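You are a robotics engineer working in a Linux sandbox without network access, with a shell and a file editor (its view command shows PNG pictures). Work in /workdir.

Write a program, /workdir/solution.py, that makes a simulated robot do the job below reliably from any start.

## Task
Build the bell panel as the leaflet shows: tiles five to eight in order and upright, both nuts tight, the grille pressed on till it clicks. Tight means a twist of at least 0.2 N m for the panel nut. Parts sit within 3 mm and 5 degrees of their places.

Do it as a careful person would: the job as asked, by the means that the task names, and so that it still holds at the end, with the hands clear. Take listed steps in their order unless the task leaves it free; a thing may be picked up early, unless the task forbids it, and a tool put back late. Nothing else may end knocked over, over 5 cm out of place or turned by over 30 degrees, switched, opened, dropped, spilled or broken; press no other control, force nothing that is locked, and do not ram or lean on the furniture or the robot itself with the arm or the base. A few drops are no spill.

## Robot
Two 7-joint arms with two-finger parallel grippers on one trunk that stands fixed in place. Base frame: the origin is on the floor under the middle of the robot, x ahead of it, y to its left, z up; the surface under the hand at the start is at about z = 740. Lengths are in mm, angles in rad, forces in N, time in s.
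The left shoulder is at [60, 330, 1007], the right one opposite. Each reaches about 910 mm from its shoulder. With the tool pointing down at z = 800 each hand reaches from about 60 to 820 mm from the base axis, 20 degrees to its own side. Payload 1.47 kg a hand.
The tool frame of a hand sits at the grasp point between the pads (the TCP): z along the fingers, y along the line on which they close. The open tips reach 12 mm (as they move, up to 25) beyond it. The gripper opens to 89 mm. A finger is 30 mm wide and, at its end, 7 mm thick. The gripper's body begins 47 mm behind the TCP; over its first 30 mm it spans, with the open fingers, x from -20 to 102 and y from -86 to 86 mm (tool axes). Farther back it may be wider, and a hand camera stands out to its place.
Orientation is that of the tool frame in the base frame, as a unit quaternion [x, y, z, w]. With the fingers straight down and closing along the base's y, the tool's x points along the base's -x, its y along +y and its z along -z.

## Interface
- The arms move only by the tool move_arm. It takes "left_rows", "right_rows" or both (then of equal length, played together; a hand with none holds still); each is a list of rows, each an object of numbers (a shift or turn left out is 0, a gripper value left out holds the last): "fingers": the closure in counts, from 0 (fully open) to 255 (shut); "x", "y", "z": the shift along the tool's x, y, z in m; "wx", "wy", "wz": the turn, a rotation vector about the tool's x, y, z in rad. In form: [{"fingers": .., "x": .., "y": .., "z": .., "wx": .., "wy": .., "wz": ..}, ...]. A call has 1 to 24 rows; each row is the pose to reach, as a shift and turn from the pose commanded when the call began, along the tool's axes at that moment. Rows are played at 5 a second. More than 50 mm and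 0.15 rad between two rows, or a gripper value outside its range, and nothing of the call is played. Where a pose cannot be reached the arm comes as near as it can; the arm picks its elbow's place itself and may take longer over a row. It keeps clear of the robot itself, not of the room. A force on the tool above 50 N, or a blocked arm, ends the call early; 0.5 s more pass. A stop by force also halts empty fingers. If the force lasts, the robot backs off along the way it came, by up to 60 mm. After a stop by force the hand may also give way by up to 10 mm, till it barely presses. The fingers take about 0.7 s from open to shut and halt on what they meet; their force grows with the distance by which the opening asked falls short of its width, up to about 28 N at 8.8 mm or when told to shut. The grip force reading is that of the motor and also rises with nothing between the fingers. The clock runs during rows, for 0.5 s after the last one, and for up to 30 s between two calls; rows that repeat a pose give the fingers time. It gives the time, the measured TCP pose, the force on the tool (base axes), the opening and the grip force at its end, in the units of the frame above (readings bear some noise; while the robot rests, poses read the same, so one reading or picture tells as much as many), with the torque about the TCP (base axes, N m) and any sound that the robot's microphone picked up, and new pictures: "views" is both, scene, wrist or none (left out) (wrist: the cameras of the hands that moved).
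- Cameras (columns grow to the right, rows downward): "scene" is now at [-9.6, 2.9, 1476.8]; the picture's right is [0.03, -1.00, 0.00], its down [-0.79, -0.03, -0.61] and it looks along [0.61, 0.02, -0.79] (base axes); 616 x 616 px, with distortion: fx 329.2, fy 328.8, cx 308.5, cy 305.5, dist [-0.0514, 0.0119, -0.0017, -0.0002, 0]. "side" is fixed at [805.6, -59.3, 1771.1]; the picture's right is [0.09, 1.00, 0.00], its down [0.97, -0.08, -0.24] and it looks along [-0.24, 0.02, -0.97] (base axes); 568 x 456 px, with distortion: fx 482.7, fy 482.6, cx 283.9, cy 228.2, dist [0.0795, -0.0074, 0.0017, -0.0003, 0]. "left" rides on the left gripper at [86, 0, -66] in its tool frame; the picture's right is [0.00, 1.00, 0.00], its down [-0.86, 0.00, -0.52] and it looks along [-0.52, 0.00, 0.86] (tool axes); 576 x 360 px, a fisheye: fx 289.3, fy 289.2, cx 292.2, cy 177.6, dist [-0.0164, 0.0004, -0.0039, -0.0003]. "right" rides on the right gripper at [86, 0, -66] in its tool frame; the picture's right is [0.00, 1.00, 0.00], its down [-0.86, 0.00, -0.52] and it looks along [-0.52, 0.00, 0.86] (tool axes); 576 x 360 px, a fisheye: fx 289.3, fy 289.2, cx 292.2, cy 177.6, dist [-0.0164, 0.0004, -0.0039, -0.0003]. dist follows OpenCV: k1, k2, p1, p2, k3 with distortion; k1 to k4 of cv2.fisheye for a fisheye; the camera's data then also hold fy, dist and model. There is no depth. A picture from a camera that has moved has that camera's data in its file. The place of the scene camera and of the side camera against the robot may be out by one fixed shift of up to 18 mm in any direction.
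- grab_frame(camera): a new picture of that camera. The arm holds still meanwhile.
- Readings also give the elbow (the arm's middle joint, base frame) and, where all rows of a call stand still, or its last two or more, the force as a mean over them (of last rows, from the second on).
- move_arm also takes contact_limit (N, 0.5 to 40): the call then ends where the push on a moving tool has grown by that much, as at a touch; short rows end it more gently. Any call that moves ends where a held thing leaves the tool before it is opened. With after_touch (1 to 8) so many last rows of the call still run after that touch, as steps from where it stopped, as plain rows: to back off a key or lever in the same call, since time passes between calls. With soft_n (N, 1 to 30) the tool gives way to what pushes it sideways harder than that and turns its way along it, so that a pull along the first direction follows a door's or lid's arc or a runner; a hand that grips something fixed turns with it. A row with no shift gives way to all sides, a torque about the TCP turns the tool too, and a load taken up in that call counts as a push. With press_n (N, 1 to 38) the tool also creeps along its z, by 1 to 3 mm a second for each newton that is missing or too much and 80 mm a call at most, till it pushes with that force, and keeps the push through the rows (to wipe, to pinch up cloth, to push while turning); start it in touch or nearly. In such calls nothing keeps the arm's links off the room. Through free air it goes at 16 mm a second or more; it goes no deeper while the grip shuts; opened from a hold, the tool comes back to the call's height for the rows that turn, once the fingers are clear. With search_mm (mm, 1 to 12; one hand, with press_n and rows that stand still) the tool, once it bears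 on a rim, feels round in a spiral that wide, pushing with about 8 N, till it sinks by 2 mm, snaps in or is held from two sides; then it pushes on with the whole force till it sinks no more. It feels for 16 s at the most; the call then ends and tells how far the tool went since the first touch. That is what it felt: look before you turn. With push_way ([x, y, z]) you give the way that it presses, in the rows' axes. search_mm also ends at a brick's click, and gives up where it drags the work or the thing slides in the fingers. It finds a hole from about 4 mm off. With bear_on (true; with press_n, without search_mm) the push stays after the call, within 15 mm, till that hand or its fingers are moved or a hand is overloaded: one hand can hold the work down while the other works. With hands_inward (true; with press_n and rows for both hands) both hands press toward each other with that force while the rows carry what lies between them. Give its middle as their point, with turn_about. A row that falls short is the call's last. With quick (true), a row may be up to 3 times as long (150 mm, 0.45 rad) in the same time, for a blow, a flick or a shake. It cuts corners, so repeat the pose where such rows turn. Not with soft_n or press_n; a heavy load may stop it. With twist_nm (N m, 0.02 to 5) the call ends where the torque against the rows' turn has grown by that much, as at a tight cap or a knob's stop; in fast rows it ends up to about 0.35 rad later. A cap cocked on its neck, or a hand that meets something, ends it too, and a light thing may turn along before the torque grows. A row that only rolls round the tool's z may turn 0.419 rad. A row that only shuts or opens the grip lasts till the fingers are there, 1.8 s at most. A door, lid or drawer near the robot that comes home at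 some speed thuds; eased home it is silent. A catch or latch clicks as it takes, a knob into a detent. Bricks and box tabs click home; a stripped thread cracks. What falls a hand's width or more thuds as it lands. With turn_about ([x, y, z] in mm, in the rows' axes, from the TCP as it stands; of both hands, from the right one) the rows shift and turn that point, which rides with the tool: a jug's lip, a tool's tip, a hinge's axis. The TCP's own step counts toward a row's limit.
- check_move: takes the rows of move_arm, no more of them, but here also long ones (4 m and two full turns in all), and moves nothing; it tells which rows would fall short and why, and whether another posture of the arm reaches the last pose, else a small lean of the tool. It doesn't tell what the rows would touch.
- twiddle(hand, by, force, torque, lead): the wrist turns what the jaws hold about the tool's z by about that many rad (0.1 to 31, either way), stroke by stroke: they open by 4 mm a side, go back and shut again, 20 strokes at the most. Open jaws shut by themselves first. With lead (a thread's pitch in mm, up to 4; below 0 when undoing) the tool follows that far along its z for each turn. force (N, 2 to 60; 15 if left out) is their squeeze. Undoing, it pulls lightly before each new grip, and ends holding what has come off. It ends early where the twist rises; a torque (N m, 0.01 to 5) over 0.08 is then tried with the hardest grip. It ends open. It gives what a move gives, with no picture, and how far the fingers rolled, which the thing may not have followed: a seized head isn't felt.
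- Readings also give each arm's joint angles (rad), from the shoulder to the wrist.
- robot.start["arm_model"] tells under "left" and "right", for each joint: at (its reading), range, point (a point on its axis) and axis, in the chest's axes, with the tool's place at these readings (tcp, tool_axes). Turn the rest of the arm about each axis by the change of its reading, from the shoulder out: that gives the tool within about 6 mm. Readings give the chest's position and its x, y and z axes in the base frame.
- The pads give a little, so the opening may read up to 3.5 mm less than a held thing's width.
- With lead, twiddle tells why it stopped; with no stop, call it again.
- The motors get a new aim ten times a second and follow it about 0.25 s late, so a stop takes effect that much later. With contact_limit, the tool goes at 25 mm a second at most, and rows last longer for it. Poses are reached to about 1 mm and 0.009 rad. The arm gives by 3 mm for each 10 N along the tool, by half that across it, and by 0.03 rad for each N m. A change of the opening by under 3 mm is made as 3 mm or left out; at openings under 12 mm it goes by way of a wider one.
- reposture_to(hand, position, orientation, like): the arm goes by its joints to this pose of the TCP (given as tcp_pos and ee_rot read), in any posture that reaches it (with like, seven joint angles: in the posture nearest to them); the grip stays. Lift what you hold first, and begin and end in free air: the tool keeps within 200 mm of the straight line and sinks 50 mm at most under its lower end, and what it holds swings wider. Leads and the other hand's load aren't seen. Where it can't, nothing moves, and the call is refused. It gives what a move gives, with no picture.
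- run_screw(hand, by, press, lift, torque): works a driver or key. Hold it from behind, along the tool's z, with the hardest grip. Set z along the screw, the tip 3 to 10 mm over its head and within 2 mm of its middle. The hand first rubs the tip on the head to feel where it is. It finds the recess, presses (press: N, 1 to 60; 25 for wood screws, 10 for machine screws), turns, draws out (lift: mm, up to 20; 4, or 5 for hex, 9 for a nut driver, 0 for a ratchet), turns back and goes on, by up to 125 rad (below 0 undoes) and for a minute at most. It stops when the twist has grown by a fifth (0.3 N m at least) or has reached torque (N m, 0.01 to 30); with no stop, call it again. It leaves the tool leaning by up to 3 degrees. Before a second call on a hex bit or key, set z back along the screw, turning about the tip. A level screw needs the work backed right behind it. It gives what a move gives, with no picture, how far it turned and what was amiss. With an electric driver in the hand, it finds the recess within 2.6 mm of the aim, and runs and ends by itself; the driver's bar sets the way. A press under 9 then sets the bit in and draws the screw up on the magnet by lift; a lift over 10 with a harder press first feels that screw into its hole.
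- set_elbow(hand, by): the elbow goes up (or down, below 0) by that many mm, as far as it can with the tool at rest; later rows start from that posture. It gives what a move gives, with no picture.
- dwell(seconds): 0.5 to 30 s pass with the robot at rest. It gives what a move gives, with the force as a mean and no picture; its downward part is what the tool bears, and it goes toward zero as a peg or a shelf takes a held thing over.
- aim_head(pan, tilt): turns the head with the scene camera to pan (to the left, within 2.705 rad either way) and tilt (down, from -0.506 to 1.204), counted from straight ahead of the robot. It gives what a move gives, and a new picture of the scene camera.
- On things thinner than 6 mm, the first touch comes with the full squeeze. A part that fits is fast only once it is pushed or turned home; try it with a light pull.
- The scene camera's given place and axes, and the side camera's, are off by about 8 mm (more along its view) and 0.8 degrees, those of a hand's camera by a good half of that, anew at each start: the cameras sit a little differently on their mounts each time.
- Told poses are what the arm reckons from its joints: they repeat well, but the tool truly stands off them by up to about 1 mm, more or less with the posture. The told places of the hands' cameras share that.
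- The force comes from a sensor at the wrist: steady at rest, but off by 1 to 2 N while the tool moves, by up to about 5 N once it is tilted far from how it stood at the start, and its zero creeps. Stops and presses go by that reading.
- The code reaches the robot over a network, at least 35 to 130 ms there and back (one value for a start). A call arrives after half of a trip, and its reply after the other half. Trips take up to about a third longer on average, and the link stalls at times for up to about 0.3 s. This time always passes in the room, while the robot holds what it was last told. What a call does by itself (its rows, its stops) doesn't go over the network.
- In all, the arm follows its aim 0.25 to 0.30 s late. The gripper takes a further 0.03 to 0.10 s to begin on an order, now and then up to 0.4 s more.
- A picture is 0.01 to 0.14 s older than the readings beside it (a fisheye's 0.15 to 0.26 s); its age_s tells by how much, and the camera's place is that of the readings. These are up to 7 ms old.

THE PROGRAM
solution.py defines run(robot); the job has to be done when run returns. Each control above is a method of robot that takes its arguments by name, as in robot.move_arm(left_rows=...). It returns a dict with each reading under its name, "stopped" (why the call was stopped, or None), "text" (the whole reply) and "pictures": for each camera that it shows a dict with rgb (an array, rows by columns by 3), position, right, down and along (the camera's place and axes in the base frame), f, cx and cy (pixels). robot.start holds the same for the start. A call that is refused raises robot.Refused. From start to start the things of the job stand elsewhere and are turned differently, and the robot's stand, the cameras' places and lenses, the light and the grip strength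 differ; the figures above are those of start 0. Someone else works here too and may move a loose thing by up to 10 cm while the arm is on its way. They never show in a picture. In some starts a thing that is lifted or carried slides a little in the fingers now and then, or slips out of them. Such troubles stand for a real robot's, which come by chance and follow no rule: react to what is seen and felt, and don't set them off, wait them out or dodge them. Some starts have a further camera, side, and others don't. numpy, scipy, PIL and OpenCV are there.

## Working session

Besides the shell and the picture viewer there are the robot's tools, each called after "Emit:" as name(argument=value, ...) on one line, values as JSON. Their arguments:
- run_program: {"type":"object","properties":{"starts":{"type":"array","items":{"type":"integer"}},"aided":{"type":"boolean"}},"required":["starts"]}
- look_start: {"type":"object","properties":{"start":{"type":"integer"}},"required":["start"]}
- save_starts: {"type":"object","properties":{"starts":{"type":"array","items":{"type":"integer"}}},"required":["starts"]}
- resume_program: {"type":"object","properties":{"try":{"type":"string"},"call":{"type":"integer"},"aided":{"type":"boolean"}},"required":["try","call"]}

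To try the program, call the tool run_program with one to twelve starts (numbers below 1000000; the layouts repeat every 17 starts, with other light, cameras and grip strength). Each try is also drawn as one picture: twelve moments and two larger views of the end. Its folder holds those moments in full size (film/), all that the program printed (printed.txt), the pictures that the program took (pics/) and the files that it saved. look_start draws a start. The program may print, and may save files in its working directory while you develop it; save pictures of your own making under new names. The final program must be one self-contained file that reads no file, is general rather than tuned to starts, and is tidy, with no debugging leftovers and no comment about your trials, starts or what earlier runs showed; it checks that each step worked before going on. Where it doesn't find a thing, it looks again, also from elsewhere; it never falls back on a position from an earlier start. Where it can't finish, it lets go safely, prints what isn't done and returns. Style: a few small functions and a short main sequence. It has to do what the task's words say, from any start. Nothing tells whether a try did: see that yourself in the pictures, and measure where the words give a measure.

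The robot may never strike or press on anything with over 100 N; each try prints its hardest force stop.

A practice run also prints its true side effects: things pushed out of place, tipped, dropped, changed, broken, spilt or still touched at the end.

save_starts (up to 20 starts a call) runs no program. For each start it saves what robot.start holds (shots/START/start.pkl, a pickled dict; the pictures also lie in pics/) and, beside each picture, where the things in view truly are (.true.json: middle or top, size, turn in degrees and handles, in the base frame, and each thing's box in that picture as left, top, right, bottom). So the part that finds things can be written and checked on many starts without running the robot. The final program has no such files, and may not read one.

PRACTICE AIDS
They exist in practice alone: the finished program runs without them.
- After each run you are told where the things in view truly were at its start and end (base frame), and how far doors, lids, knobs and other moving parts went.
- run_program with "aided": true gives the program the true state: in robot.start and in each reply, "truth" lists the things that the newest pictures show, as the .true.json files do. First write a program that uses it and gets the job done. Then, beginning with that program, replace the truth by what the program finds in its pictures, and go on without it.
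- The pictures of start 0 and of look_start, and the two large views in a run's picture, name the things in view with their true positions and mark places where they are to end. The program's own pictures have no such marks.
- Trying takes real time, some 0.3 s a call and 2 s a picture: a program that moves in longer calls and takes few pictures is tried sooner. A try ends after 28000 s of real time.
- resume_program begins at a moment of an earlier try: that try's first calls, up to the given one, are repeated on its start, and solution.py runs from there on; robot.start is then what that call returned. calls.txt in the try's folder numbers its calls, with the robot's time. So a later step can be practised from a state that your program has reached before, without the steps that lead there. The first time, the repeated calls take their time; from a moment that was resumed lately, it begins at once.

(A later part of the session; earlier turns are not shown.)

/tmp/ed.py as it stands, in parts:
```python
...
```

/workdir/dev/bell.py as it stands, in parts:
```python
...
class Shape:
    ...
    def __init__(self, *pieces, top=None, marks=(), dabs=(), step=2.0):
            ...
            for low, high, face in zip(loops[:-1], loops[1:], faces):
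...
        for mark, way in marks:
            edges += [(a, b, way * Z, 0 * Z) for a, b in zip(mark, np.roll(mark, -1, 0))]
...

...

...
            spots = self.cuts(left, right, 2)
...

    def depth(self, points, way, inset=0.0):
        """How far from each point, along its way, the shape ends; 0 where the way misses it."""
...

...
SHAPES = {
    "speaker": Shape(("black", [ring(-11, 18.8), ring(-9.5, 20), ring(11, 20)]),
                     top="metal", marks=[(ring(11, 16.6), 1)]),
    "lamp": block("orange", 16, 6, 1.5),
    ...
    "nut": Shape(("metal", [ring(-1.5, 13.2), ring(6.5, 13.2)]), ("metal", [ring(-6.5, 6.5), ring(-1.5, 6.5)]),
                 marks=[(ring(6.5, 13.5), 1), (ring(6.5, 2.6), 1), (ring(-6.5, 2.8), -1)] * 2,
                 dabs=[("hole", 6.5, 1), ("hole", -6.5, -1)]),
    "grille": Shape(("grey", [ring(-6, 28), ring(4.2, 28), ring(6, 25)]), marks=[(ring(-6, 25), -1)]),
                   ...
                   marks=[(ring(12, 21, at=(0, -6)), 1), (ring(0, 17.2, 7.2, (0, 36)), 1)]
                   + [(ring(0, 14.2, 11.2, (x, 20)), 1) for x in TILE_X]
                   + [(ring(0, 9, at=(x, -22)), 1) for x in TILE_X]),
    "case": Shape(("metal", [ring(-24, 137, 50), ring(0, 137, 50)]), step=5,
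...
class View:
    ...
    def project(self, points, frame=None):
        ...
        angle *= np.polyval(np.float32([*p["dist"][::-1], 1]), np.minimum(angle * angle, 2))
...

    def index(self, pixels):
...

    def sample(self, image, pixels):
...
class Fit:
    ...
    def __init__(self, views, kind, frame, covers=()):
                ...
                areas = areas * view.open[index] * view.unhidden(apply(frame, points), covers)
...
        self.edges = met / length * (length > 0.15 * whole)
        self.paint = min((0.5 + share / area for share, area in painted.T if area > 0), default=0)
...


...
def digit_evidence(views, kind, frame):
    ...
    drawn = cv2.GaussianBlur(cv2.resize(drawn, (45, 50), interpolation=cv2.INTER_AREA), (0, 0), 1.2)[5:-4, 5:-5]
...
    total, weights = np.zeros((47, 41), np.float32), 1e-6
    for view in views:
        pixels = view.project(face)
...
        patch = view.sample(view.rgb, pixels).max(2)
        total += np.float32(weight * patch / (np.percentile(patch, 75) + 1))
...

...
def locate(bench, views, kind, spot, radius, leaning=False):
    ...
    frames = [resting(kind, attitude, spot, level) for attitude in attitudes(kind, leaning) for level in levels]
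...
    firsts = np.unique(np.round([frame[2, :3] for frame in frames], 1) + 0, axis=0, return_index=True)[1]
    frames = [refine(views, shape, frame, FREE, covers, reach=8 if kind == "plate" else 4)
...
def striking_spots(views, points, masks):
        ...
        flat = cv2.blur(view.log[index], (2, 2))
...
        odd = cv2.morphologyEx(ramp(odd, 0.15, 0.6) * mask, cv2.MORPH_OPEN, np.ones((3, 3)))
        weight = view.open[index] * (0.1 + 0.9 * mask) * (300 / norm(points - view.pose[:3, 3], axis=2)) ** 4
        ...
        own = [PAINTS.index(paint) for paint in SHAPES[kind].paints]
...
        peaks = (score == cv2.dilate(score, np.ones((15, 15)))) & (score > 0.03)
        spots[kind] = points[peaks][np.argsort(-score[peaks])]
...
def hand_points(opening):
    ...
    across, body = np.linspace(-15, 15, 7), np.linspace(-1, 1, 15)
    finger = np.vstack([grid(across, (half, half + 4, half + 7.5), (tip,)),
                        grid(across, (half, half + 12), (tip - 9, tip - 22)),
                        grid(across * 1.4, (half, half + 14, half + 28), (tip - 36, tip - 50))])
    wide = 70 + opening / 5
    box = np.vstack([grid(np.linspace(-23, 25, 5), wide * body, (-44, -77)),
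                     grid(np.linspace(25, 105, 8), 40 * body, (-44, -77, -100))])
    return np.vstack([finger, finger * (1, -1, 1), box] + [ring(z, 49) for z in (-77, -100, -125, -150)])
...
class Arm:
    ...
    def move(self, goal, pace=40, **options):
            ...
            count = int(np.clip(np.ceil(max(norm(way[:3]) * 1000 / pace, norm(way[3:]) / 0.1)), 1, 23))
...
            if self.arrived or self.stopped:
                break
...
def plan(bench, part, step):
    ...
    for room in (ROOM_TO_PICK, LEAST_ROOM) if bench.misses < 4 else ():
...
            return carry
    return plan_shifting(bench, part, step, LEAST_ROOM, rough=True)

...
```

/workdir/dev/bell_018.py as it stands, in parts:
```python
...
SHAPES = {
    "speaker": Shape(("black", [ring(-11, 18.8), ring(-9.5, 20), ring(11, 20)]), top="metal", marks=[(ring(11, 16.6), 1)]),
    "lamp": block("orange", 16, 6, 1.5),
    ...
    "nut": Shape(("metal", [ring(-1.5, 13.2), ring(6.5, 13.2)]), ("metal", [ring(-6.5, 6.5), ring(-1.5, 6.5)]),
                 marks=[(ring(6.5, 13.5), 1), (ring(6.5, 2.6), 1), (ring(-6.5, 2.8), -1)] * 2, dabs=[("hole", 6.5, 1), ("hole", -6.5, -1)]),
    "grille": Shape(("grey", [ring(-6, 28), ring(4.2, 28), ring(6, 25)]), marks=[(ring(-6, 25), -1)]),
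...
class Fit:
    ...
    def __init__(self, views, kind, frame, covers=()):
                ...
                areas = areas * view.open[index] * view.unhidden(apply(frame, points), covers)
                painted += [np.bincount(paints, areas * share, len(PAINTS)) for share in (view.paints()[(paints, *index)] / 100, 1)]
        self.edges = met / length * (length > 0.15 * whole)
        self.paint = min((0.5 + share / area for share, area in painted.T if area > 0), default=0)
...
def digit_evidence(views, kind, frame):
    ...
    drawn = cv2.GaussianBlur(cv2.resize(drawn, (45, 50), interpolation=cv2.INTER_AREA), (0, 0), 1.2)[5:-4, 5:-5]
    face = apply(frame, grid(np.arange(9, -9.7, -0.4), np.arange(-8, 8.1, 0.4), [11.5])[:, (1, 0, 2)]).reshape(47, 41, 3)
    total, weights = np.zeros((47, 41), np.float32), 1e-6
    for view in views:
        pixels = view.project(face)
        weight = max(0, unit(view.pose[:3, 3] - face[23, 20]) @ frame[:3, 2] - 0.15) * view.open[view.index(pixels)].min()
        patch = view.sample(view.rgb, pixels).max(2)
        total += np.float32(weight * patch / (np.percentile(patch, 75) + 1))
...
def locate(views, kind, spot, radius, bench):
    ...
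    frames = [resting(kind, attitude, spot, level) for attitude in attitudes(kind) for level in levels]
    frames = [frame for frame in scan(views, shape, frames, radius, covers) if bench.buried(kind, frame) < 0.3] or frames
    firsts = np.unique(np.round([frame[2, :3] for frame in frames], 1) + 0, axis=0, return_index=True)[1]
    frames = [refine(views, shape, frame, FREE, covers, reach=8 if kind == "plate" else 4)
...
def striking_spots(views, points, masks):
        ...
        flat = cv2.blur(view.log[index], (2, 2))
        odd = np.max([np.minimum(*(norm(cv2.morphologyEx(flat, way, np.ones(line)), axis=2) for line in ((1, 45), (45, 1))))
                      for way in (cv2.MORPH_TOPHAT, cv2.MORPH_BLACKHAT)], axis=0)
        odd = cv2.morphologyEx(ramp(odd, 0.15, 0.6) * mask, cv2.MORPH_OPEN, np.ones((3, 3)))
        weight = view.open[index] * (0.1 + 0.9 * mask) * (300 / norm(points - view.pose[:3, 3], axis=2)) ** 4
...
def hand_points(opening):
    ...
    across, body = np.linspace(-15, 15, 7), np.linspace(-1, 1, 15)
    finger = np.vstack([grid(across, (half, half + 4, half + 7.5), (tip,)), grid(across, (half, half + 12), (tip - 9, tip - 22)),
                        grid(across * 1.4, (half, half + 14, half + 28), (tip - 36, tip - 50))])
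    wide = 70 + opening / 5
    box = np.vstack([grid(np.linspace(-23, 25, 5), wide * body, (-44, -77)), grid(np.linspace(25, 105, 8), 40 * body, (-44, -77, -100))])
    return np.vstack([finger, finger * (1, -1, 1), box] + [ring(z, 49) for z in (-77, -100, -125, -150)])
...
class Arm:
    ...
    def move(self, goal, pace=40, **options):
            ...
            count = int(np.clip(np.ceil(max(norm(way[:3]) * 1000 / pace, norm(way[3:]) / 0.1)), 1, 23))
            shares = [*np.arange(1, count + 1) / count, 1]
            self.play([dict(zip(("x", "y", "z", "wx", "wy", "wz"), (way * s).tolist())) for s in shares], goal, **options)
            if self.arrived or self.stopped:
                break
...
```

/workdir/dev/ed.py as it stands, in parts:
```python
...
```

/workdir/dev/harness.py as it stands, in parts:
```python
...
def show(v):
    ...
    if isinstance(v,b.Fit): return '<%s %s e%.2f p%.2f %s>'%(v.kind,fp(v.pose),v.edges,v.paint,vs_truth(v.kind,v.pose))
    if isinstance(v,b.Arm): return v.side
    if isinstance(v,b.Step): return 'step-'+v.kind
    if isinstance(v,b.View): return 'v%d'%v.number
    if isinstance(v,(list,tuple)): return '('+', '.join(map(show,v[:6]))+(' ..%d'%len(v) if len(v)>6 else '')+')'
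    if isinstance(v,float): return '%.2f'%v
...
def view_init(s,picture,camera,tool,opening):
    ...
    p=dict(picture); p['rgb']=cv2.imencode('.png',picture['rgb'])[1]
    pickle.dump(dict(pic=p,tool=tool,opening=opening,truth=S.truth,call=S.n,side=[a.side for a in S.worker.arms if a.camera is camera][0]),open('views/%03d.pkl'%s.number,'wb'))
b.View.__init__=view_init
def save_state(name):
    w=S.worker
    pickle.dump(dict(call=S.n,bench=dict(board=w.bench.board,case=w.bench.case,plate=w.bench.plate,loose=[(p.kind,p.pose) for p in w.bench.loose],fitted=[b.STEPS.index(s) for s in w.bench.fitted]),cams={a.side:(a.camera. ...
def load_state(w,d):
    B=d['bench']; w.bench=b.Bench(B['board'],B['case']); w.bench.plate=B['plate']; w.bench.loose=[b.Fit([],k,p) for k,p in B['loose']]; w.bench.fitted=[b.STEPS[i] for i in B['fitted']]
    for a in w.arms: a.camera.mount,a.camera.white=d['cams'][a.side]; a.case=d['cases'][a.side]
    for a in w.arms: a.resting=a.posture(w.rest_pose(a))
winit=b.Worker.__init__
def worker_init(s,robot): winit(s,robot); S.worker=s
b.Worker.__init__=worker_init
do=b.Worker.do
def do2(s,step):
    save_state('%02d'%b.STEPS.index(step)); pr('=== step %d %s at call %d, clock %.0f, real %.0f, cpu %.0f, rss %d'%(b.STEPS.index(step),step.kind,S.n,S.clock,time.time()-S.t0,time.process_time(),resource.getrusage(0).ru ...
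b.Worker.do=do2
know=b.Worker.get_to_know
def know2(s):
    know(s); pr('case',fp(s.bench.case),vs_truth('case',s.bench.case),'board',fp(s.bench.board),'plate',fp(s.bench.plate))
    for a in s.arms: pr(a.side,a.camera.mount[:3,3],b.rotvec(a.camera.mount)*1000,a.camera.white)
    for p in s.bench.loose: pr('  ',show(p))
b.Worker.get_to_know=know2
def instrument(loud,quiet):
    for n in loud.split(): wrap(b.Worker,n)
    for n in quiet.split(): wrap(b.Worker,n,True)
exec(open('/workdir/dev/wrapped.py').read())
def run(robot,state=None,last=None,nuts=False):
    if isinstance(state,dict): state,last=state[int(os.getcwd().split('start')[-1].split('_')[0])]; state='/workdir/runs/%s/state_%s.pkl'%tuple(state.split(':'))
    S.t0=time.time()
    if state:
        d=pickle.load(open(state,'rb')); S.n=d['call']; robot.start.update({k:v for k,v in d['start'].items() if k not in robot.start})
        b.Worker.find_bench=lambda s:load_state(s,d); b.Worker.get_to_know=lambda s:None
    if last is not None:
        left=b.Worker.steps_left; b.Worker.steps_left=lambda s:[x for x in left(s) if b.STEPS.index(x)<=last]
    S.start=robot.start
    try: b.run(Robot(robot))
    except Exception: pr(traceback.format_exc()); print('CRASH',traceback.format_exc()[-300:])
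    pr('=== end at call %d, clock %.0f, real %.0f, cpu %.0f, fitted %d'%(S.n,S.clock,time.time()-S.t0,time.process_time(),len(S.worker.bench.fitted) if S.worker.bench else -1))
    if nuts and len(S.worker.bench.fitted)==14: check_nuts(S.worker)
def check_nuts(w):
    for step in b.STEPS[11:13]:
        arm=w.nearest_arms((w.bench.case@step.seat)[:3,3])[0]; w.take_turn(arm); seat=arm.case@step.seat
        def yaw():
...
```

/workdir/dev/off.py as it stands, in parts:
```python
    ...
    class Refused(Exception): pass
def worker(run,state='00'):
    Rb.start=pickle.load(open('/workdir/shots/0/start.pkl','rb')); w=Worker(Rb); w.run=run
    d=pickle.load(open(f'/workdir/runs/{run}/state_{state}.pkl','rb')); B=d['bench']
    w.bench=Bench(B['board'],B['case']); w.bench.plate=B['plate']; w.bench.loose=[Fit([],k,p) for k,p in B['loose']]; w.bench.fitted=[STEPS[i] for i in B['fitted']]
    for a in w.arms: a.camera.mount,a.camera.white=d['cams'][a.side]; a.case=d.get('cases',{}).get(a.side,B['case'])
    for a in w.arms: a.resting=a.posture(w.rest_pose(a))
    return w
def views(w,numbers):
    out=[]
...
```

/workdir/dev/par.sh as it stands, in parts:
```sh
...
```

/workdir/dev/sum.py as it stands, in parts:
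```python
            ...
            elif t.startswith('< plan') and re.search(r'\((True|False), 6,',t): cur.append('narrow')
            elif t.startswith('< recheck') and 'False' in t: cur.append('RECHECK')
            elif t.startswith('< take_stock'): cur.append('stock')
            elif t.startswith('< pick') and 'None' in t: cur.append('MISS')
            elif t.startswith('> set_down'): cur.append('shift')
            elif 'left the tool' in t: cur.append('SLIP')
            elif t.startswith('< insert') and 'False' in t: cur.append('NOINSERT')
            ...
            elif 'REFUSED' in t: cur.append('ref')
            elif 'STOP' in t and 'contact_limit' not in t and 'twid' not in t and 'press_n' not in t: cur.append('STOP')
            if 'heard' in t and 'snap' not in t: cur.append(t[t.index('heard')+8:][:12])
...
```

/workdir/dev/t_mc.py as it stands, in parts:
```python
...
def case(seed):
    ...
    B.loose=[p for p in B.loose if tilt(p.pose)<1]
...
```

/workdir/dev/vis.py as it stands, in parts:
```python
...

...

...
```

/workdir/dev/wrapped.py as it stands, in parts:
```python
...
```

```bash
cd /workdir; grep -n "^def \|^class " dev/bell.py | wc -l; grep -n "class Worker" dev/bell.py; cat > /tmp/edit2.py <<'EOF'
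exec(open('/workdir/dev/ed.py').read())
rep('''                for a, b, c, d, normal in zip(low, np.roll(low, -1, 0), high, np.roll(high, -1, 0), face):
                    for u in self.cuts((a + b) / 2, (c + d) / 2, 2):
                        left, right = a + u * (c - a), b + u * (d - b)
                        spots = self.cuts(left, right, 2)
                        area = norm(right - left) * norm(c + d - a - b) / 2
                        share = area / len(spots) / len(self.cuts((a + b) / 2, (c + d) / 2, 2))
                        skin += [(*(left + v * (right - left)), *normal, share, PAINTS.index(top if top and normal[2] > 0.99 else paint)) for v in spots]
''','''                for *quad, normal in zip(low, np.roll(low, -1, 0), high, np.roll(high, -1, 0), face):
                    coat = PAINTS.index(top if top and normal[2] > 0.99 else paint)
                    skin += [(*point, *normal, area, coat) for point, area in self.patches(*quad)]
''')
rep('''    def depth(self, points, way, inset=0.0):''','''    def patches(self, a, b, c, d):
        """Cuts the face between the sides ab and cd into small patches; gives their middles and areas."""
        rows = self.cuts((a + b) / 2, (c + d) / 2, 2)
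        for left, right in ((a + u * (c - a), b + u * (d - b)) for u in rows):
            spots = self.cuts(left, right, 2)
            area = norm(right - left) * norm(c + d - a - b) / 2 / len(spots) / len(rows)
            yield from ((left + v * (right - left), area) for v in spots)

    def depth(self, points, way, inset=0.0):''')
rep('''ring(11, 20)]), top="metal", marks=[(ring(11, 16.6), 1)]),''','''ring(11, 20)]),
                     top="metal", marks=[(ring(11, 16.6), 1)]),''')
rep('''(ring(-6.5, 2.8), -1)] * 2, dabs=''','''(ring(-6.5, 2.8), -1)] * 2,
                 dabs=''')
rep('''for x in TILE_X] + [(ring(0, 9, at''','''for x in TILE_X]
                   + [(ring(0, 9, at''')
rep('''for x in TILE_X] + [(ring(0, 10.6, at''','''for x in TILE_X]
                  + [(ring(0, 10.6, at''')
rep('''        return local[..., :2] * (angle / radius)[..., None] * np.float32([p["f"], p["fy"]]) + np.float32([p["cx"], p["cy"]])
''','''        offset = local[..., :2] * (angle / radius)[..., None]
        return offset * np.float32([p["f"], p["fy"]]) + np.float32([p["cx"], p["cy"]])
''')
rep('''        height, width = self.open.shape
        return (pixels[..., 1] + 0.5).astype(int).clip(0, height - 1), (pixels[..., 0] + 0.5).astype(int).clip(0, width - 1)
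''','''        (height, width), whole = self.open.shape, (pixels + 0.5).astype(int)
        return whole[..., 1].clip(0, height - 1), whole[..., 0].clip(0, width - 1)
''')
rep('''                painted += [np.bincount(paints, areas * share, len(PAINTS)) for share in (view.paints()[(paints, *index)] / 100, 1)]
''','''                shares = view.paints()[(paints, *index)] / 100
                painted += [np.bincount(paints, weights, len(PAINTS)) for weights in (areas * shares, areas)]
''')
rep('''    face = apply(frame, grid(np.arange(9, -9.7, -0.4), np.arange(-8, 8.1, 0.4), [11.5])[:, (1, 0, 2)]).reshape(47, 41, 3)
''','''    face = grid(np.arange(9, -9.7, -0.4), np.arange(-8, 8.1, 0.4), [11.5])[:, (1, 0, 2)]
    face = apply(frame, face).reshape(47, 41, 3)
''')
rep('''        weight = max(0, unit(view.pose[:3, 3] - face[23, 20]) @ frame[:3, 2] - 0.15) * view.open[view.index(pixels)].min()
''','''        facing = unit(view.pose[:3, 3] - face[23, 20]) @ frame[:3, 2]
        weight = max(0, facing - 0.15) * view.open[view.index(pixels)].min()
''')
rep('''    frames = [frame for frame in scan(views, shape, frames, radius, covers) if bench.buried(kind, frame) < 0.3] or frames
''','''    frames = [f for f in scan(views, shape, frames, radius, covers) if bench.buried(kind, f) < 0.3] or frames
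''')
rep('''        odd = np.max([np.minimum(*(norm(cv2.morphologyEx(flat, way, np.ones(line)), axis=2) for line in ((1, 45), (45, 1))))
                      for way in (cv2.MORPH_TOPHAT, cv2.MORPH_BLACKHAT)], axis=0)
''','''        odd = np.array([[norm(cv2.morphologyEx(flat, way, np.ones(line)), axis=2) for line in ((1, 45), (45, 1))]
                        for way in (cv2.MORPH_TOPHAT, cv2.MORPH_BLACKHAT)]).min(1).max(0)
''')
rep('''        score = cv2.GaussianBlur((total[own].sum(0) / weights).astype(np.float32), (0, 0), SHAPES[kind].corners.max() / 4)
''','''        score = cv2.GaussianBlur(np.float32(total[own].sum(0) / weights), (0, 0), SHAPES[kind].corners.max() / 4)
''')
rep('''(tip,)), grid(across, (half, half + 12), (tip - 9, tip - 22)),
''','''(tip,)),
                        grid(across, (half, half + 12), (tip - 9, tip - 22)),
''')
rep('''(-44, -77)), grid(np.linspace(25, 105, 8)''','''(-44, -77)),
                     grid(np.linspace(25, 105, 8)''')
rep('''            shares = [*np.arange(1, count + 1) / count, 1]
            self.play([dict(zip(("x", "y", "z", "wx", "wy", "wz"), (way * s).tolist())) for s in shares], goal, **options)
''','''            rows = np.outer([*np.arange(1, count + 1) / count, 1], way).tolist()
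            self.play([dict(zip(("x", "y", "z", "wx", "wy", "wz"), row)) for row in rows], goal, **options)
''')
rep('''        if carry := bench.misses < 2 and plan_fitting(bench, part, step, room) or plan_shifting(bench, part, step, room):
            return carry
''','''        carry = plan_fitting(bench, part, step, room) if bench.misses < 2 else None
        if carry := carry or plan_shifting(bench, part, step, room):
            return carry
''')
save()
EOF
python3 /tmp/edit2.py; awk 'length>120{print FILENAME": "FNR": "$0}' dev/bell.py; cd dev; python3 - <<'EOF'
import bell as a, bell_018 as b, numpy as np
print(all(np.allclose(a.SHAPES[k].skin,b.SHAPES[k].skin) and np.allclose(a.SHAPES[k].edges,b.SHAPES[k].edges) for k in a.SHAPES))
# undefined names
import ast,builtins,symtable
src=open('bell.py').read(); t=symtable.symtable(src,'bell.py','exec')
def walk(t):
    for s in t.get_symbols():
        if s.is_global() and s.is_referenced() and not hasattr(a,s.get_name()) and not hasattr(builtins,s.get_name()): print('undefined',s.get_name(),t.get_name())
    for c in t.get_children(): walk(c)
walk(t)
import re
for n in re.findall(r'^\s*def (\w+)',src,re.M):
    if len(re.findall(r'\b'+n+r'\b',src))<2 and n!='run': print('unused',n)
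EOF
cat e_survey.py e_close.py; wc -l bell.py
```

```text
85
True
undefined x top
undefined digit top
import sys; sys.path.insert(0,'/workdir/dev')
from off import *
lo=b.locate; ALL=[]
def lo2(*a):
    r=lo(*a); ALL.append(r); return r
b.locate=lo2
for run in sys.argv[1:]:
    run=run.replace('runs/',''); w=worker(run); V=views(w,range(2,26)); T=[t for t in truth(V) if t['kind'] in PARTS]; t0=time.time(); ALL.clear(); w.bench.loose=[]
    w.take_stock(V,w.bench.board[:3,3],(230,470))
    def ok(f): return [t for t in T if t['kind']==f.kind and norm(f.place-t['centre'])<10]
    def near(f):
        t=min(T,key=lambda t:norm(f.place-t['centre'])); return t['kind'] if norm(f.place-t['centre'])<25 else str((f.place-w.bench.board[:3,3])[:2].astype(int))
    miss=[(t['kind'],t['centre'],t['tilt']) for t in T if not any(t in ok(f) for f in w.bench.loose)]
    print(run,len(w.bench.loose),'%.0fs'%(time.time()-t0),'MISS %s'%miss if miss else '','| weak',*['%s(T%d/%d):%.2f,%.2f'%(f.kind,tilt(f.pose),ok(f)[0]['tilt'],f.edges,f.paint) for f in ALL if ok(f) and (f.quality<0.63 or abs(tilt(f.pose)-ok(f)[0]['tilt'])>8)],'| false',*['%s%s@%s:%.2f,%.2f'%('TAKEN ' if f in w.bench.loose else '',f.kind,near(f),f.edges,f.paint) for f in ALL if not ok(f) and f.quality>0.38],flush=True)
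import sys; sys.path.insert(0,'/workdir/dev')
from off import *
import collections
R=collections.defaultdict(list)
for run in sys.argv[1:]:
    run=run.replace('runs/',''); w=worker(run); G=pickle.load(open(f'runs/{run}/groups.pkl','rb'))
    for k,t,ns in G:
        V=views(w,ns); T=[u for u in truth(V) if u['kind']==k and norm(np.array(u['centre'])-t['centre'])<3]
        if not T or not V: continue
        c=np.array(t['centre']); f=locate(V,k,c+(4,-4,0),w.bench.levels(c),14,w.bench.covers())
        if k=='lamp': f.pose=w.lamp_pose(f)
        e=f.place-c; R[k,t['tilt']>0].append((f.edges,f.paint,norm(e[:2]),abs(e[2]),abs(tilt(f.pose)-t['tilt'])))
        if norm(e[:2])>1.5 or abs(e[2])>1.6 or abs(tilt(f.pose)-t['tilt'])>4 or f.quality<0.55 or (t['tilt']>45 and k in 'lamp5678'): print(run,ns,show(f,T),'axis',f.pose[:3,2],*(['%.2f'%digit_evidence(V,k,g) for g in flips(f.pose)] if k in TILES else []),'at',(c-w.bench.board[:3,3])[:2])
np.set_printoptions(precision=2)
for k in sorted(R): a=np.array(R[k]); print(k,len(a),'min',a[:,:2].min(0),'med',np.median(a,0),'max',a[:,2:].max(0))
1432 bell.py
```

```bash
cd /workdir/dev; python3 - <<'EOF'
s=open('harness.py').read()
s=s.replace("S.worker.arms","S.bench.arms")
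s=s.replace("    if isinstance(v,b.Arm): return v.side\n","    if isinstance(v,b.Arm): return v.side\n    if isinstance(v,b.Bench): return ''\n    if isinstance(v,b.Carry): return '{%s %s %s room%d w%d pitch%d%s}'%(v.arm.side,v.part.kind,'seat' if v.seat is not None else 'toT%d'%b.tilt(v.attitude),v.room,v.width,180-b.tilt(v.part.pose@v.hold),' ROUGH' if v.rough else '')\n")
i=s.index('def save_state(name):')
s=s[:i]+'''def save_state(name):
    w=S.bench
    pickle.dump(dict(call=S.n,bench=dict(board=w.board,case=w.case,plate=w.plate,loose=[(p.kind,p.pose) for p in w.loose],fitted=[b.STEPS.index(s) for s in w.fitted]),cams={a.side:(a.camera.mount,a.camera.white) for a in w.arms},cases={a.side:a.case for a in w.arms},start={k:v for k,v in S.start.items() if k in('arm_model','chest position')}),open('state_%s.pkl'%name,'wb'))
def load_state(w,d):
    B=d['bench']; w.board,w.case,w.plate=B['board'],B['case'],B['plate']; w.loose=[b.Fit([],k,p) for k,p in B['loose']]; w.fitted=[b.STEPS[i] for i in B['fitted']]
    for a in w.arms: a.camera.mount,a.camera.white=d['cams'][a.side]; a.case=d['cases'][a.side]
    for a in w.arms: a.resting=a.posture(b.rest_pose(a))
winit=b.Bench.__init__
def bench_init(s,robot): winit(s,robot); S.bench=s
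b.Bench.__init__=bench_init
do=b.do_step
def do2(s,step):
    save_state('%02d'%b.STEPS.index(step)); pr('=== step %d %s at call %d, clock %.0f, real %.0f, cpu %.0f, rss %d'%(b.STEPS.index(step),step.kind,S.n,S.clock,time.time()-S.t0,time.process_time(),resource.getrusage(0).ru_maxrss/1e3))
    try: return do(s,step)
    except Exception: pr(traceback.format_exc()); raise
b.do_step=do2
know=b.survey
def know2(s):
    try: know(s)
    except Exception: pr(traceback.format_exc()); raise
    pr('case',fp(s.case),vs_truth('case',s.case),'board',fp(s.board),'plate',fp(s.plate))
    for a in s.arms: pr(a.side,a.camera.mount[:3,3],b.rotvec(a.camera.mount)*1000,a.camera.white)
    for p in s.loose: pr('  ',show(p))
b.survey=know2
def instrument(loud,quiet):
    for n in loud.split(): wrap(b,n)
    for n in quiet.split(): wrap(b,n,True)
exec(open('/workdir/dev/wrapped.py').read())
def inject(drops,seed):
    """Opens the fingers over the panel, once for each listed step."""
    rng=np.random.default_rng(seed); insert=b.insert; drops=list(drops)
    def insert2(carry):
        i=b.STEPS.index(carry.step); arm=carry.arm
        if i in drops:
            drops.remove(i); off=np.r_[rng.uniform(-1,1,2)*(22,30),rng.uniform(0,15)]
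            if b.travel(arm,b.pose(off)@carry.above(carry.seat@carry.hold)) and carry.held():
                pr('INJECTED drop',off); arm.grip(carry.width+12); arm.grip(0); arm.load=b.NOTHING; return False
        return insert(carry)
    b.insert=insert2
def run(robot,state=None,last=None,nuts=False,drops=None):
    number=int(os.getcwd().split('start')[-1].split('_')[0])
    if isinstance(state,dict): state,last=state[number]; state='/workdir/runs/%s/state_%s.pkl'%tuple(state.split(':'))
    if drops and number in drops: inject(drops[number],number)
    S.t0=time.time()
    if state:
        d=pickle.load(open(state,'rb')); S.n=d['call']; robot.start.update({k:v for k,v in d['start'].items() if k not in robot.start})
        b.find_bench=lambda s:load_state(s,d); b.survey=lambda s:None
    if last is not None:
        left=b.Bench.steps_left; b.Bench.steps_left=lambda s:[x for x in left(s) if b.STEPS.index(x)<=last]
    S.start=robot.start
    try: b.run(Robot(robot))
    except Exception: pr(traceback.format_exc()); print('CRASH',traceback.format_exc()[-300:])
    pr('=== end at call %d, clock %.0f, real %.0f, cpu %.0f, fitted %d'%(S.n,S.clock,time.time()-S.t0,time.process_time(),len(S.bench.fitted)))
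    if nuts and len(S.bench.fitted)==14: check_nuts(S.bench)
def check_nuts(w):
    for step in b.STEPS[11:13]:
        arm=w.nearest_arms(w.seat(step))[0]; b.rest(arm.other); seat=arm.case@step.seat
        def yaw():
            arm.look(); return [t['yaw'] for t in S.truth if t['name']=='panel nut' and np.linalg.norm(t['centre']-seat[:3,3])<10]
        bearing=np.degrees(np.arctan2(*(seat[:3,3]-arm.shoulder)[1::-1]))+180
        arm.grip(37); tool=b.pointing_down(seat[:3,3]+(1.6+b.tip_reach(26))*b.Z,bearing)
        b.travel(arm,b.raised(tool,30)); arm.feel(tool); arm.grip(0); y0=yaw(); out=[]
        for k in range(10):
            r=arm.play([{'wz':-0.004*(1+k//3)}]*3); out.append('%.2f'%r[arm.side+'_ft_torque'][2])
        pr('NUTCHECK',y0,yaw(),*out)
        b.let_go(arm,37)
'''
open('harness.py','w').write(s)
open('wrapped.py','w').write('''instrument('inspect inspect_plate pick set_down insert tighten press_home leave ready_for_plate follow_case seated','look_round plan aim find_plate finish')
_ts=b.take_stock
def _ts2(s,views,middle,half,panel_too=True):
    old=list(s.loose); t0=time.process_time(); _ts(s,views,middle,half,panel_too); pr('  '*S.depth+'< take_stock',show(views[:1]),len(views),middle,'cpu%.0f'%(time.process_time()-t0),*[show(p) for p in s.loose if p not in old and S.depth])
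b.take_stock=_ts2
_lo=b.locate
def _lo2(bench,views,kind,spot,radius,leaning=False):
    t0=time.process_time(); r=_lo(bench,views,kind,spot,radius,leaning)
    if radius in(14,36) or leaning: pr('  '*S.depth+'< locate',radius,leaning,show(r),'cpu%.0f'%(time.process_time()-t0))
    return r
b.locate=_lo2
''')
s=open('sum.py').read()
s=s.replace("""elif t.startswith('< plan') and re.search(r'\\((True|False), 6,',t): cur.append('narrow')""","""elif t.startswith('< plan') and 'ROUGH' in t: cur.append('ROUGH')
            elif t.startswith('< plan') and 'room6' in t: cur.append('narrow')
            elif t.startswith('INJECTED'): cur.append('inj')
            elif t.startswith('< locate 24 True'): cur.append('lean')""")
s=s.replace("'< recheck'","'< ready_for_plate'").replace("t.startswith('< pick') and 'None' in t","t.startswith('< pick') and 'False' in t").replace("elif 'left the tool' in t: cur.append('SLIP')","elif 'left the tool' in t and 'press_n' not in t: cur.append('SLIP')").replace("elif 'STOP' in t and","elif 'STOP' in t and 'left the tool' not in t and")
open('sum.py','w').write(s)
s=open('off.py').read()
i=s.index('def worker('); j=s.index('def views(')
s=s[:i]+'''def worker(run,state='00'):
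    Rb.start=pickle.load(open('/workdir/shots/0/start.pkl','rb')); w=Bench(Rb); w.run=run
    d=pickle.load(open(f'/workdir/runs/{run}/state_{state}.pkl','rb')); B=d['bench']
    w.board,w.case,w.plate=B['board'],B['case'],B['plate']; w.loose=[Fit([],k,p) for k,p in B['loose']]; w.fitted=[STEPS[i] for i in B['fitted']]
    for a in w.arms: a.camera.mount,a.camera.white=d['cams'][a.side]; a.case=d.get('cases',{}).get(a.side,B['case'])
    for a in w.arms: a.resting=a.posture(rest_pose(a))
    return w
'''+s[j:]
open('off.py','w').write(s)
s=open('t_plan.py').read()
s=s.replace("w=Worker(Rb)","w=Bench(Rb)").replace("w.bench=Bench(board,board@CASE_ON_BOARD)","w.board,w.case,w.plate=board,board@CASE_ON_BOARD,board@PLATE_ON_BOARD").replace("w.rest_pose(a)","rest_pose(a)").replace("w.bench","w")
i=s.index("            p=w.plan(part,step)"); j=s.index("            s+=' %s[")
s=s[:i]+'''            p=plan(w,part,step)
            if not p: s+=' STUCK@%s'%part.place; ok=False; break
            if p.room<13: s+='!rough' if p.rough else '!narrow'
            if p.seat is not None: s+=' '+p.arm.side[0].upper(); break
            arm,hold,width=p.arm,p.hold,p.width
            f=next(set_downs(p,w.heights(without=part)))
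'''+s[j:]
open('t_plan.py','w').write(s)
s=open('t_mc.py').read()
s=s.replace("B=w.bench","B=w")
i=s.index("        p=w.plan(part,step)"); j=s.index("        s+=' %s[")
s=s[:i]+'''        p=plan(w,part,step)
        if not p: return 'STUCK '+s
        if p.room<13: s+='!rough' if p.rough else '!narrow'
        if p.seat is not None: return 'ok '+s+' '+p.arm.side[0].upper()
        arm,hold,width=p.arm,p.hold,p.width
        f=next(set_downs(p,B.heights(without=part)))
'''+s[j:]
open('t_mc.py','w').write(s)
s=open('e_survey.py').read()
s=s.replace("w.take_stock(V,w.bench.board[:3,3],(230,470))","take_stock(w,V,w.board[:3,3],(230,470),False)").replace("w.bench","w")
open('e_survey.py','w').write(s)
EOF
cd /workdir; export OMP_NUM_THREADS=1 OPENBLAS_NUM_THREADS=1; time bash dev/par.sh dev/t_plan.py $(seq 0 16) | cut -c1-260
```

```text
0 OK 5s speaker R; lamp R; 5 L; 6 L; 7 R; 8 L; button L; button L; button L; button(T90) l[15>69,w20,T5] L; plate L; nut R; nut R; grille R
2 OK 15s speaker(T26) r[10>17,w40,T0] L; lamp R; 5(T90) l[25>65,w20,T0] L; 6(T90) l[20>20,w20,T90] l[30>60,w20,T0] L 6s; 7 L; 8 l[0>0,w26,T0] R 2s; button L; button L; button L; button L; plate L; nut L; nut R; grille R
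4 OK 34s speaker R; lamp(T90)!rough r[0>0,w36,T90] r[20>64,w32,T6] R 9s; 5 L; 6 L; 7(T90) r[25>65,w26,T0] L; 8(T90) l[25>65,w26,T0] L 2s; button L; button L; button L; button l[5>5,w16,T0] L 10s; plate R; nut(T90) r[20>20,w26,T89] l[25>64,w26,T0] L 8s; nut R; 
6 OK 9s speaker(T27) R; lamp r[0>0,w32,T0] L 3s; 5(T90) l[25>65,w20,T0] L; 6 L; 7 L; 8 L; button L; button L; button L; button(T106) r[60>34,w16,T11] L; plate L; nut L; nut R; grille L
8 OK 17s speaker R; lamp(T90) r[20>64,w32,T6] L 3s; 5(T90) l[25>65,w20,T0] L; 6 L; 7(T90) l[30>30,w20,T90] r[15>69,w20,T6] R 8s; 8 L; button L; button R; button L; button L; plate L; nut L; nut R; grille(T18) r[20>39,w56,T0] R
10 OK 14s speaker R; lamp R; 5(T90) l[35>37,w20,T18] L 2s; 6 L; 7 L; 8 L; button L; button L; button L; button(T100) l[20>68,w20,T11] L 2s; plate L; nut R; nut r[5>5,w26,T0] R 7s; grille(T25) L
12 OK 11s speaker R; lamp R; 5 L; 6 L; 7 l[10>10,w20,T0] L 2s; 8 L; button L; button L; button L; button(T103) l[20>33,w20,T89] r[15>68,w20,T5] R 6s; plate L; nut L; nut R; grille R
14 OK 12s speaker R; lamp R; 5 L; 6 L; 7(T90) r[20>20,w26,T90] l[35>55,w26,T0] L 6s; 8 L; button L; button L; button L; button(T100) l[20>68,w20,T11] L 2s; plate R; nut R; nut R; grille R
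16 OK 12s speaker R; lamp R; 5 L; 6 L; 7 L; 8 R; button L; button L; button L; button L; plate L; nut r[0>0,w26,T0] L 8s; nut R; grille(T25) r[20>45,w56,T0] R
1 OK 6s speaker R; lamp R; 5 L; 6 L; 7 L; 8 L; button L; button L; button L; button(T90) l[15>69,w20,T5] L; plate L; nut(T30) r[15>16,w26,T0] L; nut R; grille R
3 OK 12s speaker R; lamp R; 5(T90) r[35>55,w26,T0] L 2s; 6(T90) l[10>10,w20,T90] l[25>65,w20,T0] L 7s; 7 L; 8 L; button L; button L; button L; button L; plate R; nut R; nut R; grille(T22) L
5 OK 18s speaker(T32) r[20>53,w40,T0] R; lamp r[0>0,w32,T0] L 2s; 5 L; 6(T90) l[15>69,w26,T6] L 3s; 7 L; 8 r[10>10,w26,T0] R 2s; button L; button L; button L; button L; plate L; nut r[10>10,w26,T0] L 6s; nut(T29) r[10>20,w26,T0] R; grille R
7 OK 7s speaker R; lamp R; 5 L; 6 L; 7(T90) l[20>64,w26,T6] L 3s; 8 L; button L; button L; button L; button L; plate L; nut R; nut R; grille(T22) R
9 OK 5s speaker L; lamp R; 5 L; 6 L; 7 L; 8 L; button L; button L; button L; button(T90) l[15>69,w20,T5] L 2s; plate L; nut L; nut R; grille(T19) R
11 OK 7s speaker R; lamp(T90) r[30>54,w32,T6] R; 5 L; 6 L; 7 L; 8 L; button L; button L; button L; button L; plate L; nut L; nut R; grille(T19) r[5>15,w56,T0] R
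13 OK 8s speaker L; lamp R; 5 L; 6 L; 7 L; 8(T90) r[20>64,w20,T6] L 3s; button L; button L; button L; button(T90) l[15>69,w20,T5] L 2s; plate L; nut R; nut R; grille(T18) R
15 OK 7s speaker L; lamp r[0>0,w32,T0] L 2s; 5 L; 6 L; 7 L; 8 L; button L; button L; button L; button L; plate L; nut L; nut R; grille(T25) r[20>45,w56,T0] L
real	2m10.648s
user	3m10.368s
sys	0m7.121s
```

```bash
cd /workdir; time bash dev/par.sh dev/t_mc.py $(seq 0 119) > /tmp/mc.txt; cut -d' ' -f1 /tmp/mc.txt | sort | uniq -c; grep -v "^ok" /tmp/mc.txt | cut -c1-200; grep "rough\|T180\]" /tmp/mc.txt | grep "^ok" | cut -c1-200
```

```text
      1 STUCK
    119 ok
STUCK 48 L2 nut front gap0 yaw26 T180 x^0 at[ 307. -120.]: 8s
ok 10 L13 nut side gap0 yaw-16 T180 x^0 at[ 487. -263.]: r[0>0,w26,T180] r[0>0,w26,T180] r[65>25,w26,T90] r[25>65,w26,T0] R 52s
ok 26 L14 nut front gap10 yaw31 T180 x^0 at[ 297. -109.]: r[0>0,w26,T180] r[65>25,w26,T89] r[25>65,w26,T0] R 27s
ok 54 L5 nut back gap0 yaw38 T180 x^0 at[753.   5.]: r[25>25,w26,T180] r[65>25,w26,T90] r[15>69,w26,T5] R 25s
ok 70 L10 nut front gap0 yaw-29 T32 x^0 at[258.  49.]:!rough l[0>0,w28,T32] R 3s
ok 72 L16 nut side gap11 yaw-34 T180 x^0 at[ 499. -375.]: r[0>0,w26,T180] r[65>25,w26,T89] r[15>69,w26,T5] R 31s
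ok 76 L9 nut front gap19 yaw22 T180 x^0 at[288. 123.]: l[0>0,w26,T180] r[65>25,w26,T90] r[25>65,w26,T0] L 39s
ok 84 L11 nut side gap0 yaw5 T180 x^0 at[ 601. -313.]: r[0>0,w26,T180] r[0>0,w26,T180] r[65>25,w26,T90] r[25>65,w26,T0] R 56s
ok 17 L12 nut front gap0 yaw-13 T180 x^0 at[257. -25.]: r[0>0,w26,T180] r[65>25,w26,T90] r[25>65,w26,T0] R 26s
ok 35 L1 7 back gap0 yaw-50 T180 x^0 at[656.  50.]: l[5>5,w20,T180] r[55>35,w26,T90] r[35>55,w26,T0] R 13s
ok 41 L11 nut back gap12 yaw-48 T180 x^0 at[ 716. -161.]: r[5>5,w26,T180] r[65>25,w26,T90] r[5>67,w26,T17] R 26s
ok 51 L6 nut back gap0 yaw-41 T32 x^0 at[703.   2.]:!rough r[0>0,w28,T32] R 5s
ok 59 L13 lamp back gap0 yaw36 T90 x^0 at[ 608. -227.]:!rough r[0>0,w37,T90] r[20>64,w32,T6] R 8s
real	7m12.612s
user	11m8.707s
sys	0m45.884s
```

```bash
cd /workdir; cat solution.py
```

```text
import sys; sys.path.insert(0,'/workdir/dev')
import harness
def run(robot): harness.run(robot,nuts=True)
```

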